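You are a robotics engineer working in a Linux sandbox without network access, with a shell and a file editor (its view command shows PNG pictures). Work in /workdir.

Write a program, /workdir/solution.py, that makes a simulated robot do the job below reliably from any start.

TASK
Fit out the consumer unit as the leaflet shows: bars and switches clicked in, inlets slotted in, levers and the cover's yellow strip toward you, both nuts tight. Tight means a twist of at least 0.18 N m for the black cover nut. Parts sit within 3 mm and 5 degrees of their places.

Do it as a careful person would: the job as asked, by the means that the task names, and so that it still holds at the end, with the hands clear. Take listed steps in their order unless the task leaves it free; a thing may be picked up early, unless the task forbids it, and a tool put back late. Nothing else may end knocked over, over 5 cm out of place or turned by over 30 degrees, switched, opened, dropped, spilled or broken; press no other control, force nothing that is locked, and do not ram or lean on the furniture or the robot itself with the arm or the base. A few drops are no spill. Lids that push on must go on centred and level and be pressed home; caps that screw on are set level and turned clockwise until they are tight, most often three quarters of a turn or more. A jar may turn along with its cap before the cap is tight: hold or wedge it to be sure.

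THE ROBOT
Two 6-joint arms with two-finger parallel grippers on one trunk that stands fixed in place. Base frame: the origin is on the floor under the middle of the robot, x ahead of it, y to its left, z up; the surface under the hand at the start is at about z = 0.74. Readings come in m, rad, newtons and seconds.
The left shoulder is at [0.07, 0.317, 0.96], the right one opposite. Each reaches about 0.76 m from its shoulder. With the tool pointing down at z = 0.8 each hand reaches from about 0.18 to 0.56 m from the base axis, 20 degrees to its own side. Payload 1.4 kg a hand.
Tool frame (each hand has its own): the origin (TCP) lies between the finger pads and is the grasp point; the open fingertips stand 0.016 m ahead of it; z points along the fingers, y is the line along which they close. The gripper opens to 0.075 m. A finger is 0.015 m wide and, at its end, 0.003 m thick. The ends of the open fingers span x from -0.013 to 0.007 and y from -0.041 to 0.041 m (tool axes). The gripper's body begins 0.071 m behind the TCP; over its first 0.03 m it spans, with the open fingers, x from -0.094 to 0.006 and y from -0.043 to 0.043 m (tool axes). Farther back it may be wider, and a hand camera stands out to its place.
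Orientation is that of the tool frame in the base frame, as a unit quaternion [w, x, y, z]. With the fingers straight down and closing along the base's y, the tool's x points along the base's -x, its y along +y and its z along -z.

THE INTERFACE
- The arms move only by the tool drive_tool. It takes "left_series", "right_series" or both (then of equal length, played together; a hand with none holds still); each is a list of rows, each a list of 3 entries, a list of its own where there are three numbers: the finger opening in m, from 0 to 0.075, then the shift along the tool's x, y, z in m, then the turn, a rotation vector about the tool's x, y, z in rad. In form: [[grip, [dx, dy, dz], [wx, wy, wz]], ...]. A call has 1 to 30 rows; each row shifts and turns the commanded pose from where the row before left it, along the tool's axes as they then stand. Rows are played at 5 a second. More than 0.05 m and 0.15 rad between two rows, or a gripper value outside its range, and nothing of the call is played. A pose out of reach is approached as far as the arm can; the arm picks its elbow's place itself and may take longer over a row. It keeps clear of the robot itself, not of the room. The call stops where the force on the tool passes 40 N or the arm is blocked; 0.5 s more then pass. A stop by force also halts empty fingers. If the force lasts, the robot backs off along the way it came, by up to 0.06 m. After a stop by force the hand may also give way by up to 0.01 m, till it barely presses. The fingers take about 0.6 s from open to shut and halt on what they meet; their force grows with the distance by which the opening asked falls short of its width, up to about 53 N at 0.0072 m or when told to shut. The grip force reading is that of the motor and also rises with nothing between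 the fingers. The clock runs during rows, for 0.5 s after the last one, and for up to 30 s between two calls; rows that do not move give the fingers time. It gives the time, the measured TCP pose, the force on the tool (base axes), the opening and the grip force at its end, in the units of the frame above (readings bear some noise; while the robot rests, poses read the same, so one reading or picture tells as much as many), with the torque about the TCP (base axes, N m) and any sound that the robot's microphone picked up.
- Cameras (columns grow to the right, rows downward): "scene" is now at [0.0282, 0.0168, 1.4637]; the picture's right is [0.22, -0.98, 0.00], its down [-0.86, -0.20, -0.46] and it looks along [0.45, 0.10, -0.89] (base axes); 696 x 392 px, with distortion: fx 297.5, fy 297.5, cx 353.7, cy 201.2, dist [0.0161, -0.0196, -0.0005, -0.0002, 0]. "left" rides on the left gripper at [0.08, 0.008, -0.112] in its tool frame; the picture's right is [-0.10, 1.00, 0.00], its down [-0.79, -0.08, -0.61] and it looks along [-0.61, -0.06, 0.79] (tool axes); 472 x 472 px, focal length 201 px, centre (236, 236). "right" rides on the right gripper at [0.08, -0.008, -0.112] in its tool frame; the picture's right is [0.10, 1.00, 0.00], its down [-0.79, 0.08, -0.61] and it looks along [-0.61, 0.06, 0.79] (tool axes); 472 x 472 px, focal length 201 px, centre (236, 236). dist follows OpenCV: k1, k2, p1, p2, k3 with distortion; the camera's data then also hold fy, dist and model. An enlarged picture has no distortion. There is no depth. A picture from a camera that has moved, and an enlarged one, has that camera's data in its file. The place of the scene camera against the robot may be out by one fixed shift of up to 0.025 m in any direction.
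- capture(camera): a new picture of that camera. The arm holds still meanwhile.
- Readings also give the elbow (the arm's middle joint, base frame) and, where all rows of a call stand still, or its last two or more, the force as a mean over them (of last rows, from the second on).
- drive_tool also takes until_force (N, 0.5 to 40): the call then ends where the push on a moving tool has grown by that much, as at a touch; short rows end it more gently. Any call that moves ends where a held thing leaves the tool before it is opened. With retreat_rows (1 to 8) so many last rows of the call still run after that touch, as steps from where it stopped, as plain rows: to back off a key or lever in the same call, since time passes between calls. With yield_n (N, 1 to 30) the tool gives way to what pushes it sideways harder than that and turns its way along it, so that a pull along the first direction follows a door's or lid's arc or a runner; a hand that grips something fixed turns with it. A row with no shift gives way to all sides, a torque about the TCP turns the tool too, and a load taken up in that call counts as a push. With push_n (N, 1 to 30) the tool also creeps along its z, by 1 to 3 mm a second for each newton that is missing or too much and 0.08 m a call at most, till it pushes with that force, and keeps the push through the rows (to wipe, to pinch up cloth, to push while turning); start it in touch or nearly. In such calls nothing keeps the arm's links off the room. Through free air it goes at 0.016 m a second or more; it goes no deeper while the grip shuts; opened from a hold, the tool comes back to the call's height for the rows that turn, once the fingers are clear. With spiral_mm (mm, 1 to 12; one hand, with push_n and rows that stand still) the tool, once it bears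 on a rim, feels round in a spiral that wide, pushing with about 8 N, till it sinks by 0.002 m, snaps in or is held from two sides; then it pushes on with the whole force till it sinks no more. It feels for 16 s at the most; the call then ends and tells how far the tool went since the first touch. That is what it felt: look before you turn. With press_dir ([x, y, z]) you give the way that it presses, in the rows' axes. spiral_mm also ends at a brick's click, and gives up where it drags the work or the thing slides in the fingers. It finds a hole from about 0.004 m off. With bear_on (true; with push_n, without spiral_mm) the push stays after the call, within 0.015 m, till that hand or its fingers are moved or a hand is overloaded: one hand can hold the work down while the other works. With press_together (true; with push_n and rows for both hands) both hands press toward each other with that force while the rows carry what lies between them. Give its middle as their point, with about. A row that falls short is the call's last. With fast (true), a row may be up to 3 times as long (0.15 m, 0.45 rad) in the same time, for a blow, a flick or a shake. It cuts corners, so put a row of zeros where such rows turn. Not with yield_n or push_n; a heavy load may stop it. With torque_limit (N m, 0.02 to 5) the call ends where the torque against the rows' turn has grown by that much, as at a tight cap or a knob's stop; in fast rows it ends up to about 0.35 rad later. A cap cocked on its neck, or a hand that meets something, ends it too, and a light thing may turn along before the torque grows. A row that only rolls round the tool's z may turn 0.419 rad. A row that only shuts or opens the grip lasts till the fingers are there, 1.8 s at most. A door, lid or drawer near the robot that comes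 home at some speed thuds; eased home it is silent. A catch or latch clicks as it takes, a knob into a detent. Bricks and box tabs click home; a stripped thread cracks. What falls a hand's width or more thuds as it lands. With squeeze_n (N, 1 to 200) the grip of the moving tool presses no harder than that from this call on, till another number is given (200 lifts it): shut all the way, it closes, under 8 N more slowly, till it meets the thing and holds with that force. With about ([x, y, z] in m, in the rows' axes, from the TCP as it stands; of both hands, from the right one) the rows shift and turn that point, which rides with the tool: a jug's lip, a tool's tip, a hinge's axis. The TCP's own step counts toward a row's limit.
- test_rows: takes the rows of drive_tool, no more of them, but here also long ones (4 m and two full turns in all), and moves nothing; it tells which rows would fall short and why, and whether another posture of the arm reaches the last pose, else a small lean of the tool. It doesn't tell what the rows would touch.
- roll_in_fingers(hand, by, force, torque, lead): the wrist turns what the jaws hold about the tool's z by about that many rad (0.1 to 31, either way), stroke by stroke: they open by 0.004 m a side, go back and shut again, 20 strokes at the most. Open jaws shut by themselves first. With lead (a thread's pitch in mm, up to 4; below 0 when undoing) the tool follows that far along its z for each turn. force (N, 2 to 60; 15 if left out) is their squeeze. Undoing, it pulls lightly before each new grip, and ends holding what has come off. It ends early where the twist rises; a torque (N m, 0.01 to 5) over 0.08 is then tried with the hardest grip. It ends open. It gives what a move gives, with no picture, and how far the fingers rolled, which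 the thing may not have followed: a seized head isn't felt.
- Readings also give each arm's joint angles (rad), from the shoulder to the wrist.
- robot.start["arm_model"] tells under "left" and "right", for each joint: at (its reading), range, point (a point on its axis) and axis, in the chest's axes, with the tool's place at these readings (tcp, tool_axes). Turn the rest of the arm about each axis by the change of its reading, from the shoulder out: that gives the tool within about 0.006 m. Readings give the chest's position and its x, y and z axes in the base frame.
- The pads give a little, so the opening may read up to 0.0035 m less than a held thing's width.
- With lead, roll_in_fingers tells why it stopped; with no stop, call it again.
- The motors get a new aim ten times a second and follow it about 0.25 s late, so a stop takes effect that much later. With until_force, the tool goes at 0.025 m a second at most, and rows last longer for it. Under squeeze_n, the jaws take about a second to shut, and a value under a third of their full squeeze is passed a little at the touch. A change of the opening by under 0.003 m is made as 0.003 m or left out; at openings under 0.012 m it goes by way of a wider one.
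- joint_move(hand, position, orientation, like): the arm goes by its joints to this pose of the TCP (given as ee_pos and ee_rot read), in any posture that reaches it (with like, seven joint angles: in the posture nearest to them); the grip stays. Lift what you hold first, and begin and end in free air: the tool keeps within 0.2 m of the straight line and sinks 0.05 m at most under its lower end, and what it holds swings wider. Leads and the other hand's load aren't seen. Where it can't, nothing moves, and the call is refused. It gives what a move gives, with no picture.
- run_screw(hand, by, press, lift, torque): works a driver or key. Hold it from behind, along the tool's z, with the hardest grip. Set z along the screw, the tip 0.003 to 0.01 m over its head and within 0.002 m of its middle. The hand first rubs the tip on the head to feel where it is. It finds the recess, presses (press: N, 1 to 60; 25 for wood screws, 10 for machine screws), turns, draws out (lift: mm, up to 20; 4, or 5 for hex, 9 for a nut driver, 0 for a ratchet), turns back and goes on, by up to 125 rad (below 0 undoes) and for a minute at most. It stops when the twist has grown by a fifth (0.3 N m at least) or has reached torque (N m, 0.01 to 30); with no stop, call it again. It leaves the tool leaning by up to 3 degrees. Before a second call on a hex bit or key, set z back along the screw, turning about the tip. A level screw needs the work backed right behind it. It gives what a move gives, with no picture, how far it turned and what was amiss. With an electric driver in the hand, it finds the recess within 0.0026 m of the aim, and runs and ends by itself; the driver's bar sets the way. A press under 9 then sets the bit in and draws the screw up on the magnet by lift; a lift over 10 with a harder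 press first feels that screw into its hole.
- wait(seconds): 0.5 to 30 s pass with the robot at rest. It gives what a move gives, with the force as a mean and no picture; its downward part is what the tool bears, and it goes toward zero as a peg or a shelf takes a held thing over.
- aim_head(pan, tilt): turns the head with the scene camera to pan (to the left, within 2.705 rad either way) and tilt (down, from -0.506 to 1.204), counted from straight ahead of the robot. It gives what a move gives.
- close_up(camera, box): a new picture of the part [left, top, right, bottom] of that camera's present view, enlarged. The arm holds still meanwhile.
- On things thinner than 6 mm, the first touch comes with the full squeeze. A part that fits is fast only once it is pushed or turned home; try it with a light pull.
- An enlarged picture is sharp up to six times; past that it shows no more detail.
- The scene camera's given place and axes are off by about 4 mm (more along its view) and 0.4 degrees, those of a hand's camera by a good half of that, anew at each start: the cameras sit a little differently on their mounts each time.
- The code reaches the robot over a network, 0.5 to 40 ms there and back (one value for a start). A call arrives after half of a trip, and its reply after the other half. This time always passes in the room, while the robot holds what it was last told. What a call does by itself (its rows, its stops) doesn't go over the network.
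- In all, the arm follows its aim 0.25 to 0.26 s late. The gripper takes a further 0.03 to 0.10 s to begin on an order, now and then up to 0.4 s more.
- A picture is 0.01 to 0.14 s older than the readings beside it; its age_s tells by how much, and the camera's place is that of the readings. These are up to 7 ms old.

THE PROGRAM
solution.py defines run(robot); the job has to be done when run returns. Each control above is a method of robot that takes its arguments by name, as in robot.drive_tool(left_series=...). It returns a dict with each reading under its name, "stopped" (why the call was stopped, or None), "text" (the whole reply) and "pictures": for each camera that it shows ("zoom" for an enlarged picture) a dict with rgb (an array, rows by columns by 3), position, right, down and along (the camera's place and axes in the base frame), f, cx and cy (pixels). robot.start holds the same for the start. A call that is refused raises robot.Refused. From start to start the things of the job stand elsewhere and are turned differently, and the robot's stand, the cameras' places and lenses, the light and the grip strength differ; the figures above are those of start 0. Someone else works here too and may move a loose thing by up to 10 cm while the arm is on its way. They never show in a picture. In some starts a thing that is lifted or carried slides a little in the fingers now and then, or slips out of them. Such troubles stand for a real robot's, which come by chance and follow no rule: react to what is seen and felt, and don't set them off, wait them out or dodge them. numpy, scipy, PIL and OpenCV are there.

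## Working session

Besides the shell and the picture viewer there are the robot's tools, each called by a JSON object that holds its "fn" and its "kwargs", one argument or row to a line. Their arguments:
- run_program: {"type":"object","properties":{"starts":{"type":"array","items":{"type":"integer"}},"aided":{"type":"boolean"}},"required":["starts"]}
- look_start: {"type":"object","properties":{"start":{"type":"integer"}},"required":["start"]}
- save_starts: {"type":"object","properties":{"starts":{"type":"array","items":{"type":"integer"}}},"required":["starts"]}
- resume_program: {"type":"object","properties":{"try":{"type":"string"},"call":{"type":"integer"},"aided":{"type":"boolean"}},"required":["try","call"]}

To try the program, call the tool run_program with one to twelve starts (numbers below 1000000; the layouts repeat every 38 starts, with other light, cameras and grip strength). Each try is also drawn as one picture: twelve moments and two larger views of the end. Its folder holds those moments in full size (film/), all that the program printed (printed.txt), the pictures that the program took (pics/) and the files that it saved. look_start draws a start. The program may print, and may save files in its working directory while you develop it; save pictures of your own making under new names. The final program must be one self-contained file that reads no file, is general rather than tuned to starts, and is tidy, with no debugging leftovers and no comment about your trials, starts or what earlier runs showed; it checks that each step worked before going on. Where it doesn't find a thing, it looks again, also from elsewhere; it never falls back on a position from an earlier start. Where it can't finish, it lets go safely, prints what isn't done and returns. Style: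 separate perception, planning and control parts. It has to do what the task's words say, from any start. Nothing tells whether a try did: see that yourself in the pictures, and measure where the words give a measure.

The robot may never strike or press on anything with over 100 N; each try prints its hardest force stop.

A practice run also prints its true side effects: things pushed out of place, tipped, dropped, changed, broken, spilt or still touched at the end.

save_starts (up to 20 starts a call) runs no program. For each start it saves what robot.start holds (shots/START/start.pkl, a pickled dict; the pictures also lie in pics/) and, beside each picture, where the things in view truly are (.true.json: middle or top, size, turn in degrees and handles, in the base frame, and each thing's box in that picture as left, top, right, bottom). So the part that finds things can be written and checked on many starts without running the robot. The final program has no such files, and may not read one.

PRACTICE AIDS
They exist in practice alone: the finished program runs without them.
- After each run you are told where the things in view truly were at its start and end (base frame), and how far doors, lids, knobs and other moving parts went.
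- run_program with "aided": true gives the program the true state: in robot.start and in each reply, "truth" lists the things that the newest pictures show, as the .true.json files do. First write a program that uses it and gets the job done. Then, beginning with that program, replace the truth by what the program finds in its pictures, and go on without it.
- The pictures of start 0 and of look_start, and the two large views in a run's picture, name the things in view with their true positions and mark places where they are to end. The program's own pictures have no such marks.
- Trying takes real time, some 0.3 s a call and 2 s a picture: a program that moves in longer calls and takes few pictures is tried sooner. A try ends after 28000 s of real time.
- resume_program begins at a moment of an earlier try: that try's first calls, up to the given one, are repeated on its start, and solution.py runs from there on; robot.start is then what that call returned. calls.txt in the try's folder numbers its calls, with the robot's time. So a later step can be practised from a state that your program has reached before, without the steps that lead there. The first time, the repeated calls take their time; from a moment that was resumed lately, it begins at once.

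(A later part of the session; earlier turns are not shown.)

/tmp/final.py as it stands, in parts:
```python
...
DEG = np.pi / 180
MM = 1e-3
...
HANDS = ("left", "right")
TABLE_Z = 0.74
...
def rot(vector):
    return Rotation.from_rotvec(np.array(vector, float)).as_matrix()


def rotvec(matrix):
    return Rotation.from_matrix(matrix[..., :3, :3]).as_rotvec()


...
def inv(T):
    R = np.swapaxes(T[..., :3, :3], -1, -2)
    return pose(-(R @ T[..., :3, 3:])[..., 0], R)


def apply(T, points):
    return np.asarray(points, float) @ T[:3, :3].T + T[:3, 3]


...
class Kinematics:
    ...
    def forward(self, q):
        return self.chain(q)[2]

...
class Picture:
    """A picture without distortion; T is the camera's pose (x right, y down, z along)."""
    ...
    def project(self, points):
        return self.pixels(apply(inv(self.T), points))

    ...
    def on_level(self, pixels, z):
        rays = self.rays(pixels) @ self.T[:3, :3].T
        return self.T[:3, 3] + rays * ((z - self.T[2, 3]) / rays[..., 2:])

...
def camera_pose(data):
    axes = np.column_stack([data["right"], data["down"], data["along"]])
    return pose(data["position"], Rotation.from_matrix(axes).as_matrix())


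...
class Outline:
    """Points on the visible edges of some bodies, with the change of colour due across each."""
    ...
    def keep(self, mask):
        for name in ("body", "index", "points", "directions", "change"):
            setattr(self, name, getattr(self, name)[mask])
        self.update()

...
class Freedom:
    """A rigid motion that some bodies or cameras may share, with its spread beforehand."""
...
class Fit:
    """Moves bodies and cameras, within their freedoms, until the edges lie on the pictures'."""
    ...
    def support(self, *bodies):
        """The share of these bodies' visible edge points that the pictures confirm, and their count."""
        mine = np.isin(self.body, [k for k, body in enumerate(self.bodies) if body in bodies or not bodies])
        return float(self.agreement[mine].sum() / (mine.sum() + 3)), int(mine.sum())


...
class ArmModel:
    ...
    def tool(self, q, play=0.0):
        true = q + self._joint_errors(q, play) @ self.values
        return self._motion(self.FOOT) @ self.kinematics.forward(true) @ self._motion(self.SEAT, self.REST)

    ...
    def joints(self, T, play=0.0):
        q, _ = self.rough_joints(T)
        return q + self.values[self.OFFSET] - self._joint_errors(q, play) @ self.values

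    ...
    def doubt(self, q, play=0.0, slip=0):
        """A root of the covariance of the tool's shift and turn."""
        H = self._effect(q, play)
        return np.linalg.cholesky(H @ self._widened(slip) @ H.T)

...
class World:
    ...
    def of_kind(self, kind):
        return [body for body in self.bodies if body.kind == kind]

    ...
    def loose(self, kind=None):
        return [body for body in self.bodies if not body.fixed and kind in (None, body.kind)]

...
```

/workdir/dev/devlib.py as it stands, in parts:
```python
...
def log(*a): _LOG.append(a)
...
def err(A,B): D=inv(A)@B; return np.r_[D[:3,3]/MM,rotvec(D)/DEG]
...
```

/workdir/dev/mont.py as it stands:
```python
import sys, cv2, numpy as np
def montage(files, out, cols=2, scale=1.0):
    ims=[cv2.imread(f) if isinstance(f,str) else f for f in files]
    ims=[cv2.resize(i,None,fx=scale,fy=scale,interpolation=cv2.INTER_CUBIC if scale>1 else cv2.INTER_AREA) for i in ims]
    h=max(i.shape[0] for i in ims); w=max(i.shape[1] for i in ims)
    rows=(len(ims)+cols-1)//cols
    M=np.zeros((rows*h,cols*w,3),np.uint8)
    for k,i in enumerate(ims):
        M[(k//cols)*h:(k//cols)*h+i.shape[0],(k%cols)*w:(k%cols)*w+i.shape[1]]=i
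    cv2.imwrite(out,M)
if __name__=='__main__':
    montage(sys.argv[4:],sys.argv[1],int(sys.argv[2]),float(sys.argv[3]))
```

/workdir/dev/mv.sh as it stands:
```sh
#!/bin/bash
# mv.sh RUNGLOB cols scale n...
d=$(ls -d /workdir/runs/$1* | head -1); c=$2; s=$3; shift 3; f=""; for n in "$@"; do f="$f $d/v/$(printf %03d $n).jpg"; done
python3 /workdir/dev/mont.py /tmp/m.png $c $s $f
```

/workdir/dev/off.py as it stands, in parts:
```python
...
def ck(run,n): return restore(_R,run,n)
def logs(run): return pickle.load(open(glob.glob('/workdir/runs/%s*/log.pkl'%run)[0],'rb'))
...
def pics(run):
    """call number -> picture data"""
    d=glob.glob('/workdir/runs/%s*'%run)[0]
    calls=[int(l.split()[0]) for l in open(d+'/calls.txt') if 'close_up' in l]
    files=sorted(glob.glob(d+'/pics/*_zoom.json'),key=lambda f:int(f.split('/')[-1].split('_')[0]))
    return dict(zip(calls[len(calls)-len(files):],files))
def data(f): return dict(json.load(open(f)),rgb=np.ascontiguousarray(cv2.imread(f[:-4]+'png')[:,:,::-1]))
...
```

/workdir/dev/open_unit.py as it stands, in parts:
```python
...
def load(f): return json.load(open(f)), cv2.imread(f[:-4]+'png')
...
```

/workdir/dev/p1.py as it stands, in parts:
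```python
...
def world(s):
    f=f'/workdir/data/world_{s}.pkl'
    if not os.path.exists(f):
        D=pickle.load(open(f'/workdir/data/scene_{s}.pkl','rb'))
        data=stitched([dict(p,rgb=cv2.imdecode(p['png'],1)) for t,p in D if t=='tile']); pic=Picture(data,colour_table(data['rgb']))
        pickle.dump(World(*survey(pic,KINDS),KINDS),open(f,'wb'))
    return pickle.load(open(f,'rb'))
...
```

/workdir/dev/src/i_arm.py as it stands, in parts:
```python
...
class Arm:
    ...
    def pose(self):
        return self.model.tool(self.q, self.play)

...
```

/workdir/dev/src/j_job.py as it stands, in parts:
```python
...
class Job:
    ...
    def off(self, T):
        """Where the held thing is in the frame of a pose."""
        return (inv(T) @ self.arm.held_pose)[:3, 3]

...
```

View /tmp/m.png

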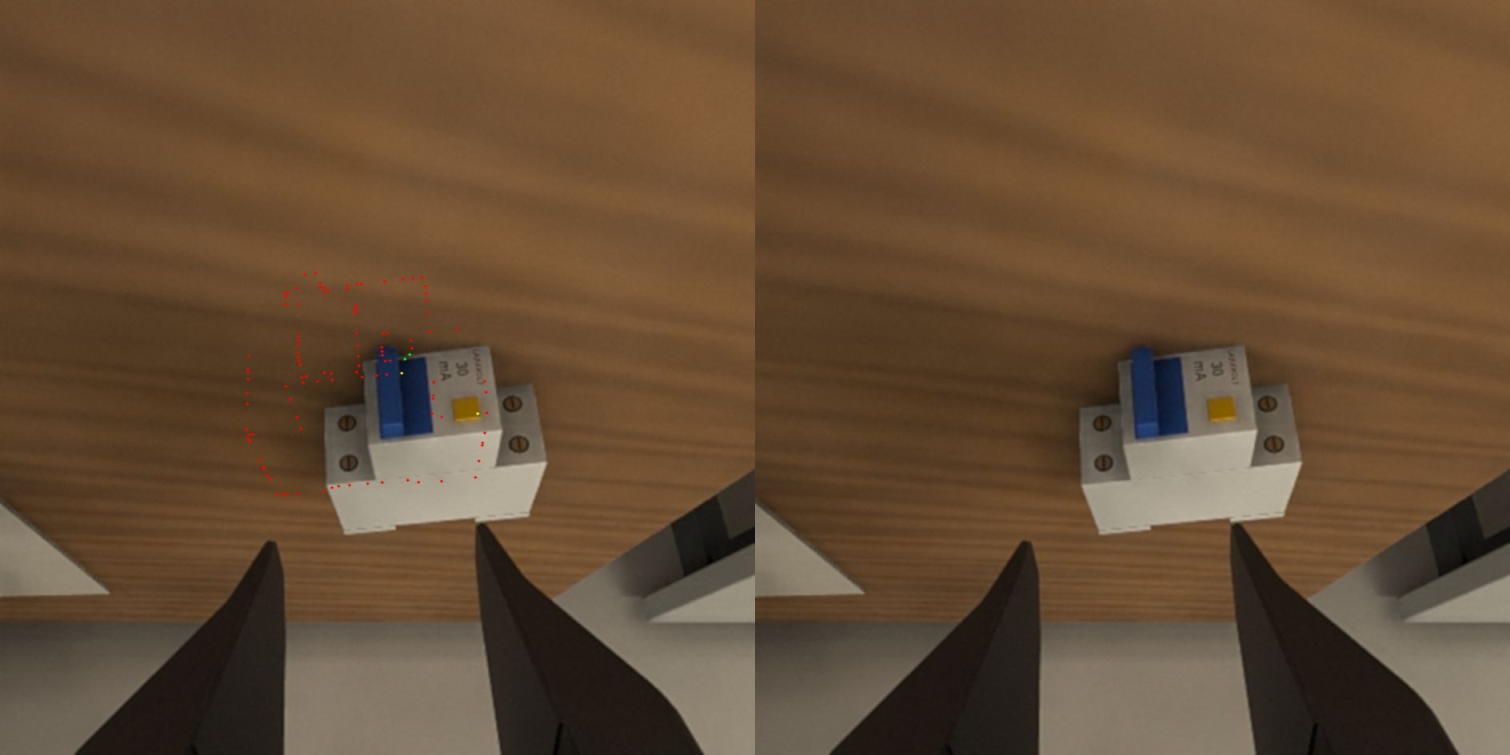

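```bash
cd /workdir/dev && head -30 ../runs/048_start105/log.txt | cut -c1-150; grep " l (" ../runs/048_start105/log.txt | cut -c1-90 | tail -42; cat > /tmp/a.py <<'E'
exec(open('/workdir/dev/off.py').read())
for n in (590,612):
    job=ck('048_start105',n)[0]
    for h in HANDS:
        m=job.arms[h].model
        print(h,(m.values*1e3).reshape(7,6)[[0,1,5]].ravel(), '\n  sd',(np.sqrt(np.diag(m.covariance))*1e3).reshape(7,6)[[0,1,5]].ravel())
L=logs('048_start105')
F=[l for l in L if l[0]=='follow' and l[1]=='left']
np.set_printoptions(precision=3)
for l in F[-12:-6]: print('to',l[3],'got',l[4],'cmd',l[5],l[7])
E
python3 /tmp/a.py
```

```text
  16 survey 21 #1
  23 mount right [ 1.7 -0.3  2.1] (0.96,152)
  26   look #2 r (0.84,1764)  corr [-1.4 -1.9 -2.7] 1.4
  31   look #3 r (0.89,1292)  corr [ 0.2  3.5 -1.2] 0.1
  36   look #4 r (0.89,1465)  corr [-1.3  0.6 -0.0] 0.4
  41   look #5 r (0.81,724)  corr [0.4 0.4 1.6] 0.4
  44   look #6 r (0.87,1720)  corr [0.2 1.0 1.8] 0.2
  55 mount left [-3.0  0.4  2.7] (0.93,152)
  57   look #7 l (0.87,2041)  corr [ 0.1 12.4 -5.5] 5.3
  60   look #8 l (0.86,1362)  corr [ 2.1 -3.5  3.6] 0.9
  65   look #9 l (0.83,1365)  corr [ 0.3  0.0 -1.6] 0.3
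  71   look #10 l (0.85,1724)  corr [-2.2 -1.8 -0.3] 0.3
  71   CK 42 move
  72 earth bar (part 1) call 42 earth bar [554.3 334.6 746.5] left 4.03 set down tilt 20 60.00 skew 0 lean 0
  77   look #11 l (0.92,383)  corr [0.6 0.0 1.9] 0.2
  80   look #12 l (0.91,330)  corr [-0.1  0.0  0.4] 0.0
  80   at [ 0.9 -0.3 -1.0  0.2 -0.0  0.1]
  85   look #13 l (0.91,365)  corr [-0.2  0.1 -0.6] 0.1 held (0.87,122)
  85   hold [-1.5 -0.2  0.0 -0.3  0.5 -0.1] 58.90 w 0.65
  92   look #14 l (0.93,1040)  corr [ 0.9  1.2 -0.1] 0.2 held (0.91,122)
  95   down [-0.1  1.2  1.0 -0.0 -0.2  0.3] w 0.58
  98   look #15 l (0.91,1081)  corr [-0.4  0.2  0.4] 0.1
  98   rests (0.78,141)
  98   CK 59 move
  99 earth bar (part 1) call 59 earth bar [293.9  -2.5 746.5] right 2.81 set down tilt 50 60.00 skew 0 lean 0
 110   look #16 r (0.82,931)  corr [-0.7 -0.7  0.4] 0.1
 112   look #17 r (0.72,314)  corr [-0.2 -0.1 -0.9] 0.0
 112   at [ 1.2  2.4  0.2 -0.4  0.0  0.1]
 117   look #18 r (0.79,964)  corr [-0.6 -0.4 -0.1] 0.1 held (0.75,131)
 117   hold [-1.7  0.1  0.2 -0.3 -1.8 -0.0] 58.70 w 0.47
  85   look #13 l (0.91,365)  corr [-0.2  0.1 -0.6] 0.1 held (0.87,122)
  92   look #14 l (0.93,1040)  corr [ 0.9  1.2 -0.1] 0.2 held (0.91,122)
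  98   look #15 l (0.91,1081)  corr [-0.4  0.2  0.4] 0.1
 188   look #28 l (0.79,1193)  corr [0.9 0.7 0.1] 0.1
 192   look #29 l (0.69,603)  corr [ 0.9 -0.3  0.0] 0.2
 197   look #30 l (0.77,1031)  corr [ 0.3 -0.1  0.7] 0.1 held (0.77,126)
 202   look #31 l (0.86,804)  corr [-0.5 -0.2 -0.6] 0.2 held (0.67,133)
 208   look #32 l (0.89,850)  corr [-0.4 -0.2 -0.6] 0.1
 265   look #40 l (0.89,274)  corr [-0.2  0.0 -0.5] 0.1
 268   look #41 l (0.90,212)  corr [-0.2  0.3  0.0] 0.0
 272   look #42 l (0.91,219)  corr [-0.1  0.2 -0.2] 0.0 held (0.90,155)
 279   look #43 l (0.89,1279)  corr [ 0.8 -0.1  0.5] 0.2 held (0.88,156)
 286   look #44 l (0.89,1331)  corr [-0.0  0.0 -0.3] 0.0
 594   look #93 l (0.91,289)  corr [ 0.1  0.0 -0.6] 0.0
 596   look #94 l (0.90,133)  corr [-0.0 -0.1 -0.4] 0.0
 601   look #95 l (0.92,316)  corr [-0.0  0.3 -0.2] 0.1 held (0.91,72)
 609   look #96 l (0.84,716)  corr [-0.8  0.1 -1.1] 0.1 held (0.65,73)
 615   look #97 l (0.83,1062)  corr [-0.2 -0.7  0.9] 0.2
 669   look #105 l (0.89,933) R corr [-6.2 -5.8  0.4] 0.6
 672   look #106 l (0.86,410)  corr [-0.6  0.2 -0.5] 0.0
 677   look #107 l (0.87,942)  corr [-3.4 -0.5 -0.9] 0.3 held (0.72,79)
 682   look #108 l (0.91,321)  corr [ 0.1  0.5 -0.0] 0.1 held (0.82,79)
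 688   look #109 l (0.93,314)  corr [ 0.3  0.1 -0.5] 0.0
 694   look #110 l (0.90,506)  corr [-0.1 -0.1 -0.4] 0.1
 697   look #111 l (0.81,237)  corr [-0.0 -0.0 -0.3] 0.0
 702   look #112 l (0.90,500)  corr [-0.2  0.8 -0.7] 0.2 held (0.81,103)
 712   look #113 l (0.82,765)  corr [-0.5  0.1 -1.0] 0.1 held (0.68,97)
 719   look #114 l (0.82,1183)  corr [ 0.3 -0.5  0.8] 0.1
 825   look #129 l (0.90,871)  corr [ 0.2 -0.3  0.2] 0.1
 827   look #130 l (0.88,338)  corr [-0.3 -0.1  0.2] 0.1
 831   look #131 l (0.89,663)  corr [ 0.4 -0.1 -0.4] 0.1 held (0.90,107)
 835   look #132 l (0.87,843)  corr [ 0.6  0.5 -0.0] 0.0 held (0.88,115)
 840   look #133 l (0.85,1027)  corr [ 0.5  0.5 -0.2] 0.1
 894   look #141 l (0.87,517)  corr [-0.2  0.5  1.3] 0.1
 897   look #142 l (0.85,386)  corr [-0.4  0.2  0.3] 0.0
 901   look #143 l (0.82,457)  corr [-0.1  0.0 -0.4] 0.1 held (0.73,123)
 908   look #144 l (0.86,837)  corr [0.7 0.5 0.1] 0.1 held (0.83,126)
 914   look #145 l (0.84,1042)  corr [ 0.5 -0.3 -0.1] 0.0
 983   look #153 l (0.04,112)  corr [0.0 0.0 0.0] 0.0
1005   look #156 l (0.04,111)  corr [0.0 0.0 0.0] 0.0
1029   look #159 l (0.04,112)  corr [0.0 0.0 0.0] 0.0
1051   look #162 l (0.02,118)  corr [0.0 0.0 0.0] 0.0
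left [ 26.5   4.6  -5.2   4.2 -18.4   1.1  -4.9   9.0   1.3  76.0   2.6  20.2   1.3   0.3  -0.3   0.4  -1.6   0.4] 
  sd [2.3 0.9 1.1 0.8 1.2 6.8 7.0 5.2 3.5 3.0 1.0 5.0 0.3 0.3 0.5 0.9 0.9 4.9]
right [  4.1   3.8  -1.3   2.3 -11.8   0.6  -2.1  -2.0   6.7  11.2   2.6 -21.0   0.6  -0.2  -0.2  -1.4  -2.2  -0.4] 
  sd [2.2 0.6 0.8 0.4 0.7 7.0 7.0 3.1 2.3 2.1 0.5 4.9 0.1 0.2 0.4 0.5 0.5 4.9]
left [ 26.5   4.6  -5.2   4.2 -18.4   1.1  -4.9   9.0   1.3  76.0   2.6  20.2   1.3   0.3  -0.3   0.4  -1.6   0.4] 
  sd [2.3 0.9 1.1 0.8 1.2 6.8 7.0 5.2 3.5 3.0 1.0 5.0 0.3 0.3 0.5 0.9 0.9 4.9]
right [  4.1   3.8  -1.3   2.3 -11.8   0.6  -2.1  -2.0   6.7  11.2   2.6 -21.0   0.6  -0.2  -0.2  -1.4  -2.2  -0.4] 
  sd [2.2 0.6 0.8 0.4 0.7 7.0 7.0 3.1 2.3 2.1 0.5 4.9 0.1 0.2 0.4 0.5 0.5 4.9]
to [-0.096  1.287 -1.182  0.774  0.116 -0.200] got [-0.094  1.288 -1.182  0.773  0.118 -0.202] cmd [-0.099  1.304 -1.189  0.784  0.121 -0.205] 35
to [-0.093  1.250 -1.336  0.963  0.118 -0.201] got [-0.094  1.220 -1.285  0.935  0.117 -0.202] cmd [-0.094  1.266 -1.343  0.973  0.119 -0.202] 11
to [ 2.007  0.050  0.200  1.300 -0.000  0.000] got [ 2.002  0.051  0.199  1.299  0.005 -0.000] cmd [ 2.010  0.037  0.209  1.313 -0.005  0.005] 32
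to [-0.096  1.287 -1.182  0.774  0.116 -0.199] got [-0.094  1.283 -1.163  0.768  0.117 -0.202] cmd [-0.100  1.305 -1.188  0.784  0.121 -0.204] 35
to [-0.093  1.254 -1.336  0.968  0.117 -0.201] got [-0.091  1.215 -1.213  0.904  0.118 -0.202] cmd [-0.094  1.270 -1.343  0.977  0.118 -0.202] 11
to [2.007 0.050 0.200 1.300 0.000 0.000] got [ 2.002  0.045  0.202  1.299  0.003 -0.000] cmd [ 2.011  0.035  0.208  1.312 -0.005  0.005] 32
```

```bash
cd /workdir/dev && cat > /tmp/a.py <<'E'
exec(open('/workdir/dev/off.py').read())
np.set_printoptions(precision=3)
run='048_start105'
job=ck(run,590)[0]; P=pics(run)
n=[k for k in P if k>590][0]; print(n,P[n])
print(''.join(open(glob.glob('/workdir/runs/%s*/calls.txt'%run)[0]).readlines()[586:602]))
d=data(P[n]); arm=job.arms['left']
L=logs(run); F=[l for l in L if l[0]=='follow' and l[1]=='left']
for l in F[-14:-10]: print('from',l[2],'to',l[3],'got',l[4],'cmd',l[5],l[7])
q=F[-12][4]
T=arm.model.tool(q,0)@arm.mount
print('model cam',T[:3,3],'read cam',camera_pose(d)[:3,3],'doubt',np.linalg.norm(arm.model.doubt(q)[:3])/MM)
print('fk cam vs read',err(arm.kinematics.forward(q)@arm.mount,camera_pose(d)))
pic=Picture(d,arm.colours,T)
b=[b for b in job.world.loose('leakage switch')][0]
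lf=job.world.of_kind('leaflet')[0]
print(keep(pic,Outline(pic,[b,lf])))
print('table edges',job.world.table_edges)
E
python3 /tmp/a.py; cp /tmp/off/v/001.jpg /tmp/m.jpg
```

```text
595 /workdir/runs/048_start105/pics/646_zoom.json
587 961.5 s drive_tool
588 963.3 s drive_tool
589 965.7 s drive_tool
590 965.7 s close_up
591 972.9 s drive_tool
592 973.6 s joint_move
593 980.2 s drive_tool
594 981.7 s drive_tool
595 981.7 s close_up
596 981.8 s close_up
597 981.8 s close_up
598 984.8 s drive_tool
599 991.4 s drive_tool
600 992.3 s drive_tool
601 992.3 s close_up
602 992.4 s close_up

from [-0.780  0.656  0.063  0.670 -0.011 -0.105] to [-0.772  0.566 -0.049  0.870 -0.011 -0.102] got [-0.768  0.560 -0.042  0.871 -0.011 -0.099] cmd [-0.769  0.545 -0.055  0.883 -0.014 -0.096] 9
from [-0.768  0.560 -0.042  0.871 -0.011 -0.099] to [2.007 0.050 0.200 1.300 0.000 0.000] got [ 2.002  0.051  0.192  1.306  0.009 -0.002] cmd [2.010 0.037 0.208 1.312 0.005 0.006] 30
from [ 2.000  0.052  0.192  1.306  0.010 -0.003] to [-0.096  1.287 -1.182  0.774  0.116 -0.200] got [-0.094  1.288 -1.182  0.773  0.118 -0.202] cmd [-0.099  1.304 -1.189  0.784  0.121 -0.205] 35
from [-0.094  1.288 -1.182  0.773  0.118 -0.202] to [-0.093  1.250 -1.336  0.963  0.118 -0.201] got [-0.094  1.220 -1.285  0.935  0.117 -0.202] cmd [-0.094  1.266 -1.343  0.973  0.119 -0.202] 11
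model cam [0.563 0.246 0.884] read cam [0.568 0.241 0.889] doubt 1.5920318199071295
fk cam vs read [-0.944 -1.420 -4.144 -0.025  0.009  0.042]
#1
table edges [[ 1.000  0.000 -1.036]
 [-1.000 -0.000  0.113]
 [-0.182 -0.983 -0.730]
 [-0.984  0.181  0.242]
 [-0.984  0.181  0.242]
 [-0.832  0.555  0.007]
 [-0.707  0.707 -0.114]
 [-0.970 -0.243 -0.071]
 [ 0.000 -1.000 -0.891]
 [ 0.983 -0.182 -0.971]
 [ 0.983 -0.183 -0.971]
 [-0.928  0.371  0.131]
 [-0.894  0.447  0.082]
 [ 0.275  0.962 -0.655]
 [ 0.184  0.983 -0.570]
 [ 0.175  0.985 -0.565]
 [ 0.179  0.984 -0.567]
 [ 0.164  0.986 -0.562]
 [ 0.000  1.000 -0.510]
 [-0.894 -0.447 -0.235]
 [-0.940 -0.342 -0.149]
 [-0.177 -0.984 -0.734]
 [-0.171 -0.985 -0.739]
 [ 0.894 -0.447 -1.132]
 [ 0.983 -0.184 -0.972]
 [ 0.981 -0.196 -0.980]
 [ 0.970 -0.243 -1.012]
 [ 0.982 -0.189 -0.975]
 [ 0.982 -0.188 -0.974]]
```

View /tmp/m.jpg

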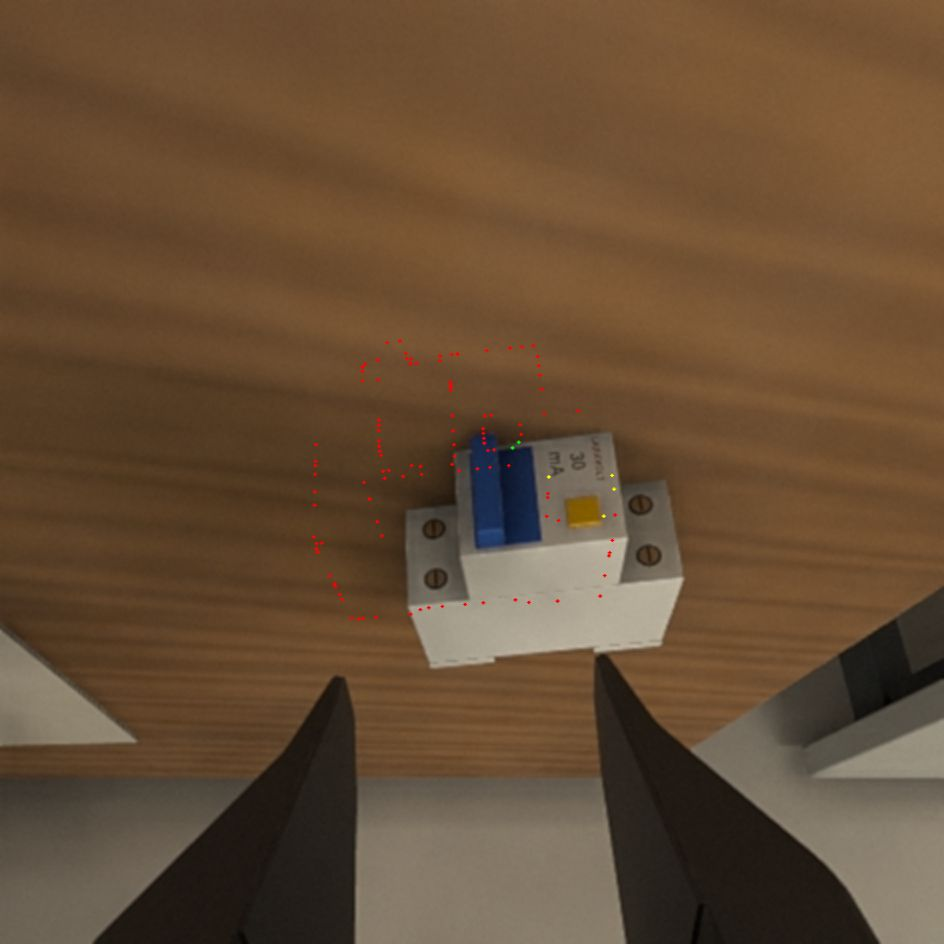

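```bash
cd /workdir/dev && cat >> /tmp/a.py <<'E'
print('corner px*2',pic.project(np.array([[1.056,0.381,TABLE_Z],[0.99,0.0,TABLE_Z],[0.8,0.431,TABLE_Z]]))*2)
print('leaflet',lf.T[:3,3],pic.project(apply(lf.T,[[-.21,0,0],[.21,0,0],[-.21,0,.1],[.21,0,.1]]))*2)
print('body',b.T, b.middle, [x.middle for x in job.world.loose('leakage switch')])
print('on level', pic.on_level(np.array([[455,450],[612,433]])/2,TABLE_Z), pic.on_level(np.array([[430,667],[660,645]])/2,TABLE_Z+.0357))
print('model corners',apply(b.T,np.array([[-17.85,22,66],[-17.85,-22,66],[17.85,41,0],[17.85,-41,0]])*MM))
print({k:v for k,v in d.items() if k!='rgb'},d['rgb'].shape)
print(json.load(open(P[[k for k in P if k<560][-1]])))
E
python3 /tmp/a.py | tail -22; ./mv.sh 048_start105 1 0.7 155
```

```text
 [ 0.982 -0.189 -0.975]
 [ 0.982 -0.188 -0.974]]
corner px*2 [[603.430 759.046]
 [ 74.252 754.315]
 [855.926 582.550]]
leaflet [ 0.698 -0.158  0.741] [[ -277.948   453.346]
 [-2817.157   352.347]
 [ -228.231   807.531]
 [-2506.870   863.676]]
body [[ 0.000 -0.116 -0.993  0.753]
 [ 0.000  0.993 -0.116  0.260]
 [ 1.000  0.000  0.000  0.758]
 [ 0.000  0.000  0.000  1.000]] [0.717 0.256 0.758] [array([0.717, 0.256, 0.758])]
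on level [[0.720 0.255 0.740]
 [0.714 0.301 0.740]] [[0.795 0.245 0.776]
 [0.782 0.333 0.776]]
model corners [[0.685 0.275 0.740]
 [0.690 0.231 0.740]
 [0.748 0.301 0.776]
 [0.758 0.220 0.776]]
{'position': [0.5684, 0.2408, 0.8886], 'right': [-0.0626, 0.9977, 0.0236], 'down': [0.2138, -0.0097, 0.9768], 'along': [0.9749, 0.0662, -0.2127], 'f': 320.4, 'cx': 236.0, 'cy': 376.3, 'age_s': 0.034} (472, 472, 3)
{'position': [0.0335, -0.0, 1.4665], 'right': [-0.0011, -1.0, 0.0], 'down': [-0.8681, 0.001, -0.4965], 'along': [0.4965, -0.0006, -0.8681], 'f': 452.6, 'cx': 129.8, 'cy': 197.6, 'age_s': 0.041}
```

View /tmp/m.png

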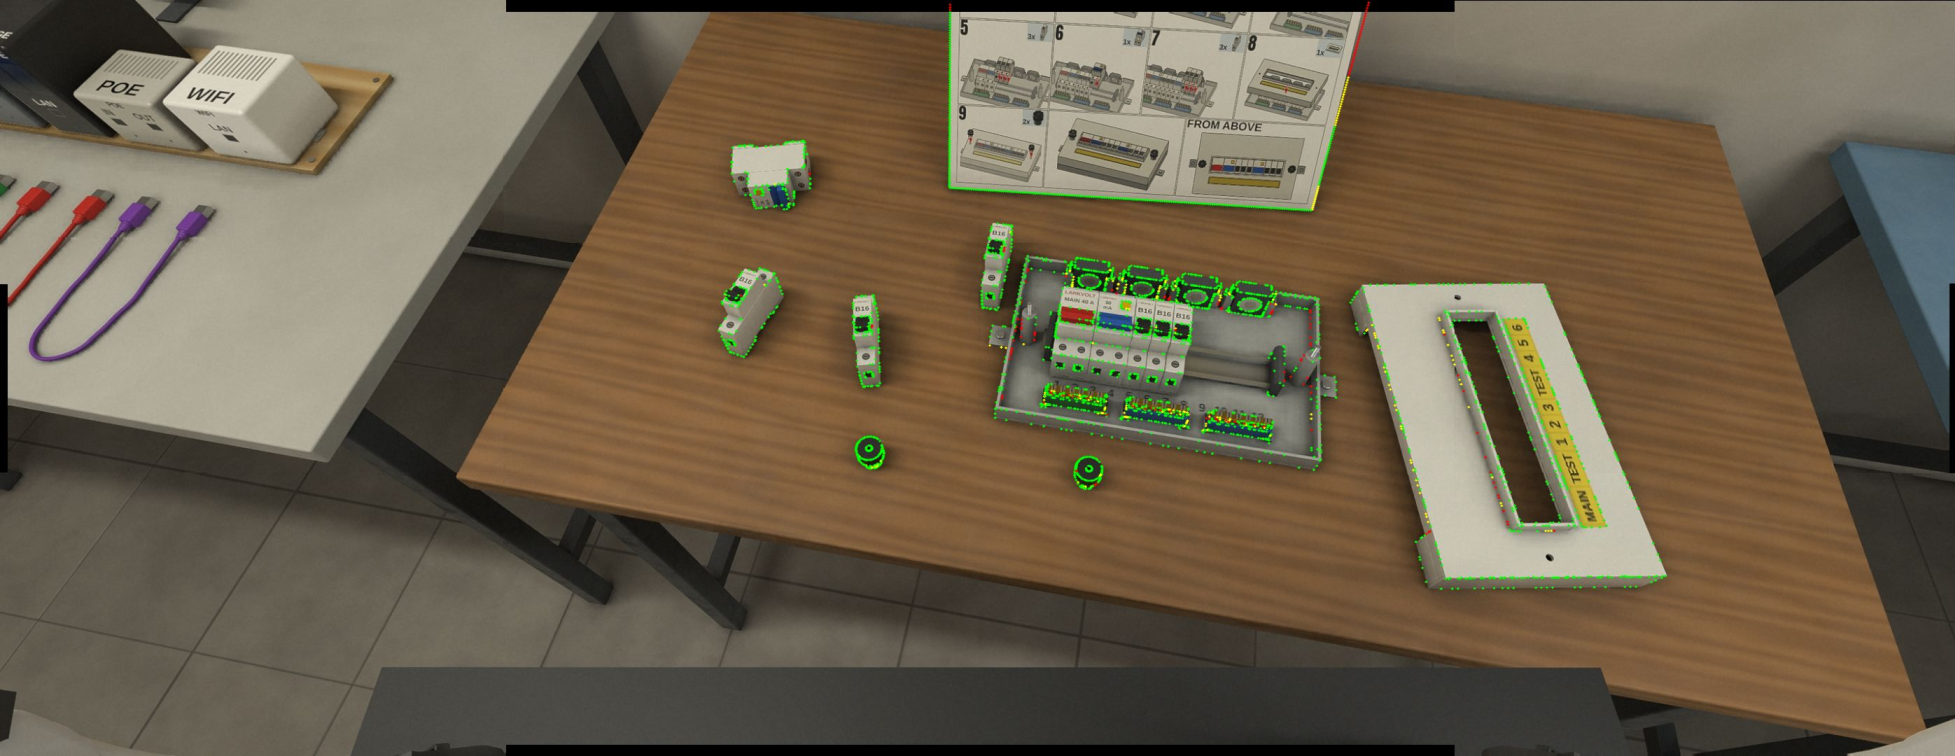

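```bash
cd /workdir/dev && cat > /tmp/b.py <<'E'
exec(open('/workdir/dev/off.py').read())
np.set_printoptions(precision=3)
run='048_start105'
job=ck(run,590)[0]; P=pics(run)
d=data(P[595]); arm=job.arms['left']
L=logs(run); F=[l for l in L if l[0]=='follow' and l[1]=='left']
q=F[-12][4]
T=arm.model.tool(q,0)@arm.mount
pic=Picture(d,arm.colours,T)
b=job.world.loose('leakage switch')[0]
obj=np.array([[-17.85,-22.1,66],[-17.85,22.1,66],[17.85,-22.1,66],[17.85,22.1,66],[17.85,-41,44],[17.85,41,44],[-17.85,-41,44],[-17.85,41,44],[17.85,-41,2.5],[17.85,41,2.5]])*MM
px=np.array([[455,450],[612,433],[461,551],[627,536],[408,607],[683,579],[405,510],[666,482],[430,664],[661,643]])/2
K=np.array([[pic.f,0,pic.centre[0]],[0,pic.f,pic.centre[1]],[0,0,1]])
ok,r,t=cv2.solvePnP(apply(b.T,obj),px.astype(float),K,None)
pic.T=inv(pose(t.ravel(),rot(r.ravel())))
f=Fit([pic],[b],[Freedom([pic],b.middle,0.01,5*DEG)],(),(8,4,3,3))
print(f.support(),'true cam',pic.T[:3,3],'diff mm',(pic.T-T)[:3,3]/MM,'deg',rotvec(pic.T@inv(T))/DEG)
print('corner px*2',pic.project(np.array([[1.056,0.381,TABLE_Z]]))*2)
print('q',q,'q needed',arm.model.joints(pic.T@inv(arm.mount)))
print('model vs read',(T-camera_pose(d))[:3,3]/MM,rotvec(T@inv(camera_pose(d)))/DEG)
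for l in L:
    if l[0]=='look' and l[1]=='left': print(l[2], ((l[5]-l[4])[:3,3]/MM).round(1))
E
python3 /tmp/b.py
```

```text
(0.9434689694202693, 111) true cam [0.544 0.227 0.882] diff mm [-18.967 -18.706  -2.670] deg [-0.020  1.595 -1.823]
corner px*2 [[642.322 782.881]]
q [-0.094  1.288 -1.182  0.773  0.118 -0.202] q needed [-0.134  1.142 -0.878  0.645  0.119 -0.211]
model vs read [-4.991  4.705 -4.142] [ 1.593  5.318 -1.094]
[-0.550  0.244  0.199  0.956  0.085  0.113] [ 0.100 12.400 -5.500]
[ 0.658  0.705 -0.210  1.089 -0.889  0.501] [ 2.100 -3.500  3.600]
[-0.873  0.686 -0.400  0.710 -0.143  1.625] [ 0.300  0.000 -1.600]
[-0.871  0.440  0.333  0.021 -0.204 -1.600] [-2.200 -1.800 -0.300]
[ 0.075  0.796 -0.225  0.572  0.052 -0.171] [0.600 0.000 1.900]
[ 0.065  0.890 -0.136  0.386  0.043 -0.164] [-0.100  0.000  0.400]
[ 0.065  0.792 -0.199  0.553  0.042 -0.164] [-0.200  0.100 -0.600]
[-0.887  0.454  0.314  0.522 -0.321  0.984] [ 0.900  1.200 -0.100]
[-0.885  0.452  0.328  0.508 -0.311  0.979] [-0.400  0.200  0.400]
[-0.691  0.258  0.930 -0.574 -0.159  0.091] [0.900 0.700 0.100]
[-0.702  0.527  0.956 -0.862 -0.150  0.082] [ 0.900 -0.300  0.000]
[-0.684  0.253  0.939 -0.579 -0.159  0.098] [ 0.300 -0.100  0.700]
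[-1.136  0.653  0.279  0.838  0.534  1.031] [-0.500 -0.200 -0.600]
[-1.129  0.642  0.283  0.838  0.534  1.045] [-0.400 -0.200 -0.600]
[ 0.040  0.380  0.448  0.606  0.337 -1.426] [-0.200  0.000 -0.500]
[ 0.038  0.525  0.525  0.379  0.344 -1.417] [-0.200  0.300  0.000]
[ 0.038  0.377  0.455  0.595  0.344 -1.414] [-0.100  0.200 -0.200]
[-0.796  0.419  0.384  0.337  0.078 -0.283] [ 0.800 -0.100  0.500]
[-0.792  0.421  0.392  0.332  0.071 -0.286] [-0.000  0.000 -0.300]
[ 0.611  0.899 -0.183  1.002 -0.574 -1.194] [ 0.100  0.000 -0.600]
[ 0.609  1.026 -0.161  0.859 -0.573 -1.192] [-0.000 -0.100 -0.400]
[ 0.609  0.901 -0.194  1.018 -0.576 -1.192] [-0.000  0.300 -0.200]
[-1.107  0.487  0.382 -0.379  0.040 -0.072] [-0.800  0.100 -1.100]
[-1.089  0.487  0.391 -0.389  0.024 -0.065] [-0.200 -0.700  0.900]
[-0.258  0.932 -0.519  0.672 -0.206  0.400] [-6.200 -5.800  0.400]
[-0.232  1.026 -0.449  0.511 -0.203  0.405] [-0.600  0.200 -0.500]
[-0.241  0.949 -0.552  0.693 -0.204  0.408] [-3.400 -0.500 -0.900]
[ 0.159  0.222  0.630  0.225  0.159 -0.370] [ 0.100  0.500 -0.000]
[ 0.134  0.223  0.640  0.208  0.159 -0.379] [ 0.300  0.100 -0.500]
[ 0.705  0.674  0.283  0.670 -0.686 -1.382] [-0.100 -0.100 -0.400]
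[ 0.705  0.833  0.309  0.480 -0.690 -1.393] [-0.000 -0.000 -0.300]
[ 0.698  0.668  0.302  0.651 -0.693 -1.398] [-0.200  0.800 -0.700]
[-1.103  0.504  0.279 -0.201  0.033 -0.073] [-0.500  0.100 -1.000]
[-1.098  0.499  0.297 -0.229  0.022 -0.066] [ 0.300 -0.500  0.800]
[-0.382  0.398  0.223  0.822 -0.087  0.902] [ 0.200 -0.300  0.200]
[-0.377  0.499  0.331  0.600 -0.080  0.894] [-0.300 -0.100  0.200]
[-0.368  0.391  0.228  0.812 -0.080  0.897] [ 0.400 -0.100 -0.400]
[-0.775  0.569 -0.053  0.874 -0.014 -0.098] [ 0.600  0.500 -0.000]
[-0.770  0.562 -0.051  0.869 -0.012 -0.101] [ 0.500  0.500 -0.200]
[-0.211  0.778 -0.391  1.091  0.077 -1.489] [-0.200  0.500  1.300]
[-0.218  0.848 -0.267  0.897  0.071 -1.492] [-0.400  0.200  0.300]
[-0.211  0.780 -0.396  1.089  0.071 -1.489] [-0.100  0.000 -0.400]
[-0.777  0.564 -0.051  0.874 -0.011 -0.103] [0.700 0.500 0.100]
[-0.768  0.560 -0.042  0.871 -0.011 -0.099] [ 0.500 -0.300 -0.100]
```

```bash
cd /workdir/dev && cat > /tmp/c.py <<'E'
import glob,pickle,numpy as np
np.set_printoptions(precision=2,suppress=True,linewidth=200)
N=0;far=[]
for f in sorted(glob.glob('/workdir/runs/0[34]*/log.pkl')):
    if int(f.split('/')[3][:3])<36: continue
    try: L=pickle.load(open(f,'rb'))
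    except Exception as e: continue
    cnt={'left':0,'right':0}; last=None
    for l in L:
        if l[0]=='follow': last=l
        if l[0]=='look':
            cnt[l[1]]+=1
            if cnt[l[1]]<7: continue
            N+=1; c=(l[5]-l[4])[:3,3]*1e3
            if l[2][2]<-0.9: far.append(np.linalg.norm(c))
            if np.linalg.norm(c)>6.5: print(f.split('/')[3],l[1][0],cnt[l[1]],l[2],c.round(1),l[8],'rows',last[7],'F',np.round(l[9]))
print(N,len(far),np.percentile(far,[50,90,99]))
E
python3 /tmp/c.py
```

```text
037_start21 l 45 [ 0.16  1.35 -1.21  0.62 -0.29  0.31] [-8.4 -4.2 -4.8] main switch rows 11 F [1. 0. 0.]
037_start21 l 68 [-0.6   1.22 -1.19  1.18 -0.52  0.98] [-9.2 -0.6 -3.9] breaker rows 16 F [-2.  1. -0.]
037_start26 l 9 [-0.57  1.27 -1.17  0.94  0.29 -0.48] [-2.7  5.8 -5.2] inlet rows 17 F [ 3. -1. -0.]
037_start29 l 34 [-0.06  1.08 -0.73  0.95 -0.68  1.25] [-12.7  -9.7  -2.2] None rows 37 F [-4.  0. -0.]
037_start29 l 36 [-0.03  1.13 -0.85  0.99 -0.68  1.24] [-8.5 -4.8 -2.1] leakage switch rows 11 F [-7. -1. -1.]
037_start29 r 124 [-0.43  0.85 -0.18  0.97 -0.05 -0.41] [ -2.3 -22.2  -0.2] None rows 9 F [-1. -0.  2.]
037_start78 l 92 [-0.55  1.19 -1.13  1.2  -0.55  1.09] [-6.1  2.  -4.1] breaker rows 19 F [-8.  4. -2.]
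037_start78 l 107 [-0.07  1.22 -1.    0.69  0.07 -0.07] [-7.1  3.9 -5.2] None rows 12 F [-12.   1.  -0.]
037_start78 l 109 [-0.07  1.34 -1.26  0.83  0.07 -0.06] [-9.4  4.2 -7.2] leakage switch rows 11 F [-3. -1. -0.]
039_start132 l 45 [-0.5   1.36 -1.22  0.73  0.47 -0.45] [ 4.   4.9 -2.8] inlet rows 18 F [-3.  0.  1.]
039_start34 l 162 [-0.65  1.01 -0.88  1.22 -0.15  0.74] [-5.3  4.8 -0.8] breaker rows 22 F [-4.  4. -2.]
039_start34 l 169 [-0.65  1.   -0.84  1.14 -0.2   0.73] [-5.   4.6 -0.9] breaker rows 25 F [-3.  3. -1.]
040_start116 l 82 [-0.55  1.19 -1.19  1.29 -0.47  1.12] [-6.2  4.  -5.8] breaker rows 18 F [ 0.  0. -0.]
040_start116 l 87 [-0.53  1.21 -1.2   1.29 -0.47  1.13] [-5.6  3.8 -5. ] None rows 11 F [-3.  1. -0.]
040_start88 l 48 [-0.52  1.19 -1.    0.9   0.21 -0.29] [ 6.9 -2.2 -6.8] inlet rows 20 F [ 3. -4.  1.]
040_start88 l 50 [-0.53  1.24 -0.95  0.83  0.21 -0.29] [ 5.  -1.5 -4.9] inlet rows 20 F [-4.  4.  0.]
041_start43 l 43 [-0.22  1.04 -0.73  0.95  0.51 -1.03] [-7.  -0.4 -2.1] None rows 33 F [-6.  1.  0.]
041_start43 l 45 [-0.21  1.08 -0.83  0.99  0.5  -1.02] [-7.  -0.2 -3.5] main switch rows 11 F [-13.   4.  -3.]
041_start43 l 48 [ 0.15  1.02 -0.69  0.99  0.54 -1.16] [-7.6 -1.4 -2.7] None rows 29 F [-7. -1. -1.]
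041_start43 l 60 [-0.38  1.19 -0.93  0.9   0.76 -1.05] [-11.1  -1.7  -5.3] None rows 23 F [-6.  3. -0.]
041_start51 l 94 [-0.85  1.2  -1.17  1.21 -0.32  0.63] [ 7.9 -0.9 -2.4] breaker rows 21 F [-6.  5. -1.]
041_start52 l 33 [-0.43  1.03 -0.69  1.08 -0.17 -1.89] [-6.4  0.4  1.4] inlet rows 26 F [-4.  2. -0.]
041_start52 l 36 [-0.43  1.1  -0.81  1.14 -0.17 -1.87] [-6.9  0.5  0.1] None rows 11 F [-5.  4. -0.]
041_start52 l 87 [ 0.18  1.08 -0.95  1.38 -0.52  1.62] [-12.4  -1.    0.6] None rows 35 F [-6. -2. -0.]
041_start52 l 89 [ 0.18  1.2  -1.15  1.41 -0.52  1.61] [-13.4  -2.2   0.1] breaker rows 11 F [-8. -2. -2.]
041_start52 l 90 [-0.8   1.18 -1.14  1.09 -0.41  0.81] [-12.2   1.7  -0.6] breaker rows 24 F [-5.  6. -2.]
042_start59 l 42 [ 0.17  1.33 -1.16  0.6  -0.29  0.31] [-7.8 -2.1 -5.1] main switch rows 11 F [-4. -1. -1.]
042_start61 r 37 [ 0.41  1.22 -1.07  0.94 -0.21  0.4 ] [ 4.6 -5.9 -4.6] inlet rows 20 F [-9. -5. -1.]
042_start61 r 40 [ 0.41  1.23 -1.08  0.95 -0.23  0.41] [ 3.5 -3.7 -4.2] None rows 11 F [-7. -3. -0.]
042_start61 l 64 [-0.53  1.23 -1.24  1.2  -0.53  0.99] [-2.9  4.9 -3.2] breaker rows 19 F [-2.  1. -1.]
042_start89 l 90 [-0.84  1.18 -1.13  1.18 -0.33  0.64] [ 7.7 -0.5 -2.2] breaker rows 21 F [-6.  7. -2.]
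042_start89 l 93 [-0.84  1.23 -1.25  1.28 -0.3   0.65] [10.3 -0.6 -2.4] None rows 11 F [-2.  2.  0.]
043_start59 l 40 [ 0.16  1.24 -0.97  0.51 -0.29  0.3 ] [-5.6 -3.  -2.9] None rows 35 F [-5. -1. -0.]
043_start59 l 42 [ 0.17  1.31 -1.11  0.57 -0.29  0.31] [-6.5 -1.7 -5. ] main switch rows 11 F [-2. -1. -1.]
043_start64 l 21 [-0.57  1.29 -1.24  1.    0.28 -0.48] [-1.1  8.3 -4.7] None rows 11 F [-3.  2.  0.]
043_start67 l 51 [-0.09  1.27 -1.15  0.76  0.11 -0.2 ] [-18.7 -22.1  -6.5] None rows 36 F [-5.  1.  0.]
043_start67 l 52 [-0.05  1.42 -1.22  0.67  0.12 -0.19] [-8.  -8.1 -2.4] None rows 12 F [-5. -1.  1.]
043_start67 l 53 [-0.05  1.42 -1.26  0.69  0.12 -0.2 ] [-4.  -5.1 -1.1] None rows 5 F [-2.  0.  2.]
044_start72 l 79 [-0.51  1.18 -0.95  0.76  0.17 -0.33] [-8.4  8.8 -2. ] None rows 20 F [-6.  4. -0.]
044_start72 l 82 [-0.51  1.24 -1.09  0.83  0.16 -0.32] [-8.   9.1 -1.3] inlet rows 11 F [-10.   6.   1.]
044_start72 l 107 [-0.45  1.2  -1.05  1.24 -0.16  0.93] [-10.3   9.6  -1.7] inlet rows 16 F [ 4. -1.  1.]
044_start72 l 108 [-0.47  1.31 -1.2   1.28 -0.15  0.94] [-6.3  4.9 -1.1] inlet rows 7 F [-3.  1.  0.]
044_start72 l 109 [-0.46  1.24 -0.97  1.09 -0.16  0.93] [-7.5  5.9 -2.2] inlet rows 19 F [-1.  1.  1.]
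044_start72 l 110 [-0.46  1.27 -1.2   1.3  -0.15  0.93] [-10.    8.1  -1.5] None rows 11 F [-4.  2.  0.]
045_start110 l 94 [-0.51  1.15 -0.9   0.73  0.17 -0.33] [-7.1  8.4 -1.8] None rows 25 F [-5.  3.  0.]
045_start110 l 96 [-0.52  1.24 -1.09  0.82  0.16 -0.31] [-7.9  8.3 -0.8] inlet rows 11 F [-6.  3.  0.]
045_start81 l 53 [-0.21  1.07 -0.8   0.96  0.5  -1.02] [-7.4  1.5 -2.7] main switch rows 11 F [-7.  2. -2.]
045_start86 r 28 [ 0.4   1.27 -1.2   1.21  0.38 -0.97] [-17.6   5.2  -3.9] inlet rows 16 F [-2. -2.  0.]
045_start86 r 29 [ 0.39  1.33 -1.23  1.18  0.37 -0.95] [-6.8  4.  -1.5] inlet rows 7 F [-1. -1.  0.]
045_start86 r 30 [ 0.41  1.3  -1.1   1.06  0.37 -0.96] [-14.6   5.   -1.9] inlet rows 19 F [ 2. -0.  5.]
045_start86 r 31 [ 0.39  1.33 -1.21  1.16  0.36 -0.96] [-8.5  4.3 -2.9] inlet rows 6 F [0. 1. 1.]
045_start86 r 32 [ 0.4   1.32 -1.16  1.09  0.35 -0.97] [-16.7  -2.1  -2.7] inlet rows 19 F [ 3. -2.  1.]
045_start86 r 33 [ 0.41  1.33 -1.18  1.16  0.34 -0.96] [-4.9  6.8 -2.9] inlet rows 6 F [3. 0. 0.]
045_start86 r 34 [ 0.41  1.36 -1.24  1.13  0.36 -0.97] [-17.8   4.2  -2. ] inlet rows 19 F [-2. -3.  4.]
045_start86 r 36 [ 0.41  1.39 -1.28  1.13  0.31 -0.96] [-17.4   2.7  -2.4] inlet rows 20 F [-1. -2.  1.]
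045_start86 r 37 [ 0.41  1.29 -1.17  1.18  0.33 -0.96] [-8.8  4.  -3.5] None rows 11 F [3. 2. 1.]
045_start90 l 41 [-0.44  1.04 -0.69  1.08 -0.18 -1.89] [-9.6 -0.3 -0.3] inlet rows 27 F [-9.  4. -1.]
045_start90 l 43 [-0.42  1.12 -0.69  0.99 -0.18 -1.87] [-7.1  0.1  0.4] inlet rows 19 F [-4.  1.  2.]
045_start90 l 44 [-0.42  1.11 -0.8   1.13 -0.19 -1.86] [-8.4  0.5  0.3] None rows 11 F [-5.  3. -1.]
045_start90 l 79 [-0.79  0.98 -0.8   1.14 -0.2   0.88] [-7.2 -1.3 -1. ] breaker rows 16 F [ 2. -3. -0.]
045_start90 l 97 [ 0.18  1.06 -0.91  1.36 -0.53  1.61] [-11.5  -1.6   0.8] None rows 35 F [-6. -1. -2.]
045_start90 l 99 [ 0.18  1.2  -1.15  1.41 -0.52  1.6 ] [-13.6  -1.8  -0.2] breaker rows 11 F [-1.  0. -0.]
045_start90 l 100 [-0.8   1.1  -0.98  1.   -0.41  0.8 ] [-10.5  -1.5  -1. ] breaker rows 24 F [ 2. -1. -1.]
048_start102 l 12 [-0.56  1.28 -1.27  1.    0.27 -0.48] [-1.5  6.2 -2. ] None rows 11 F [-1.  0.  1.]
048_start105 l 25 [-0.26  0.93 -0.52  0.67 -0.21  0.4 ] [-6.2 -5.8  0.4] None rows 33 F [-5.  2.  0.]
14829 518 [ 1.09  6.05 15.33]
```

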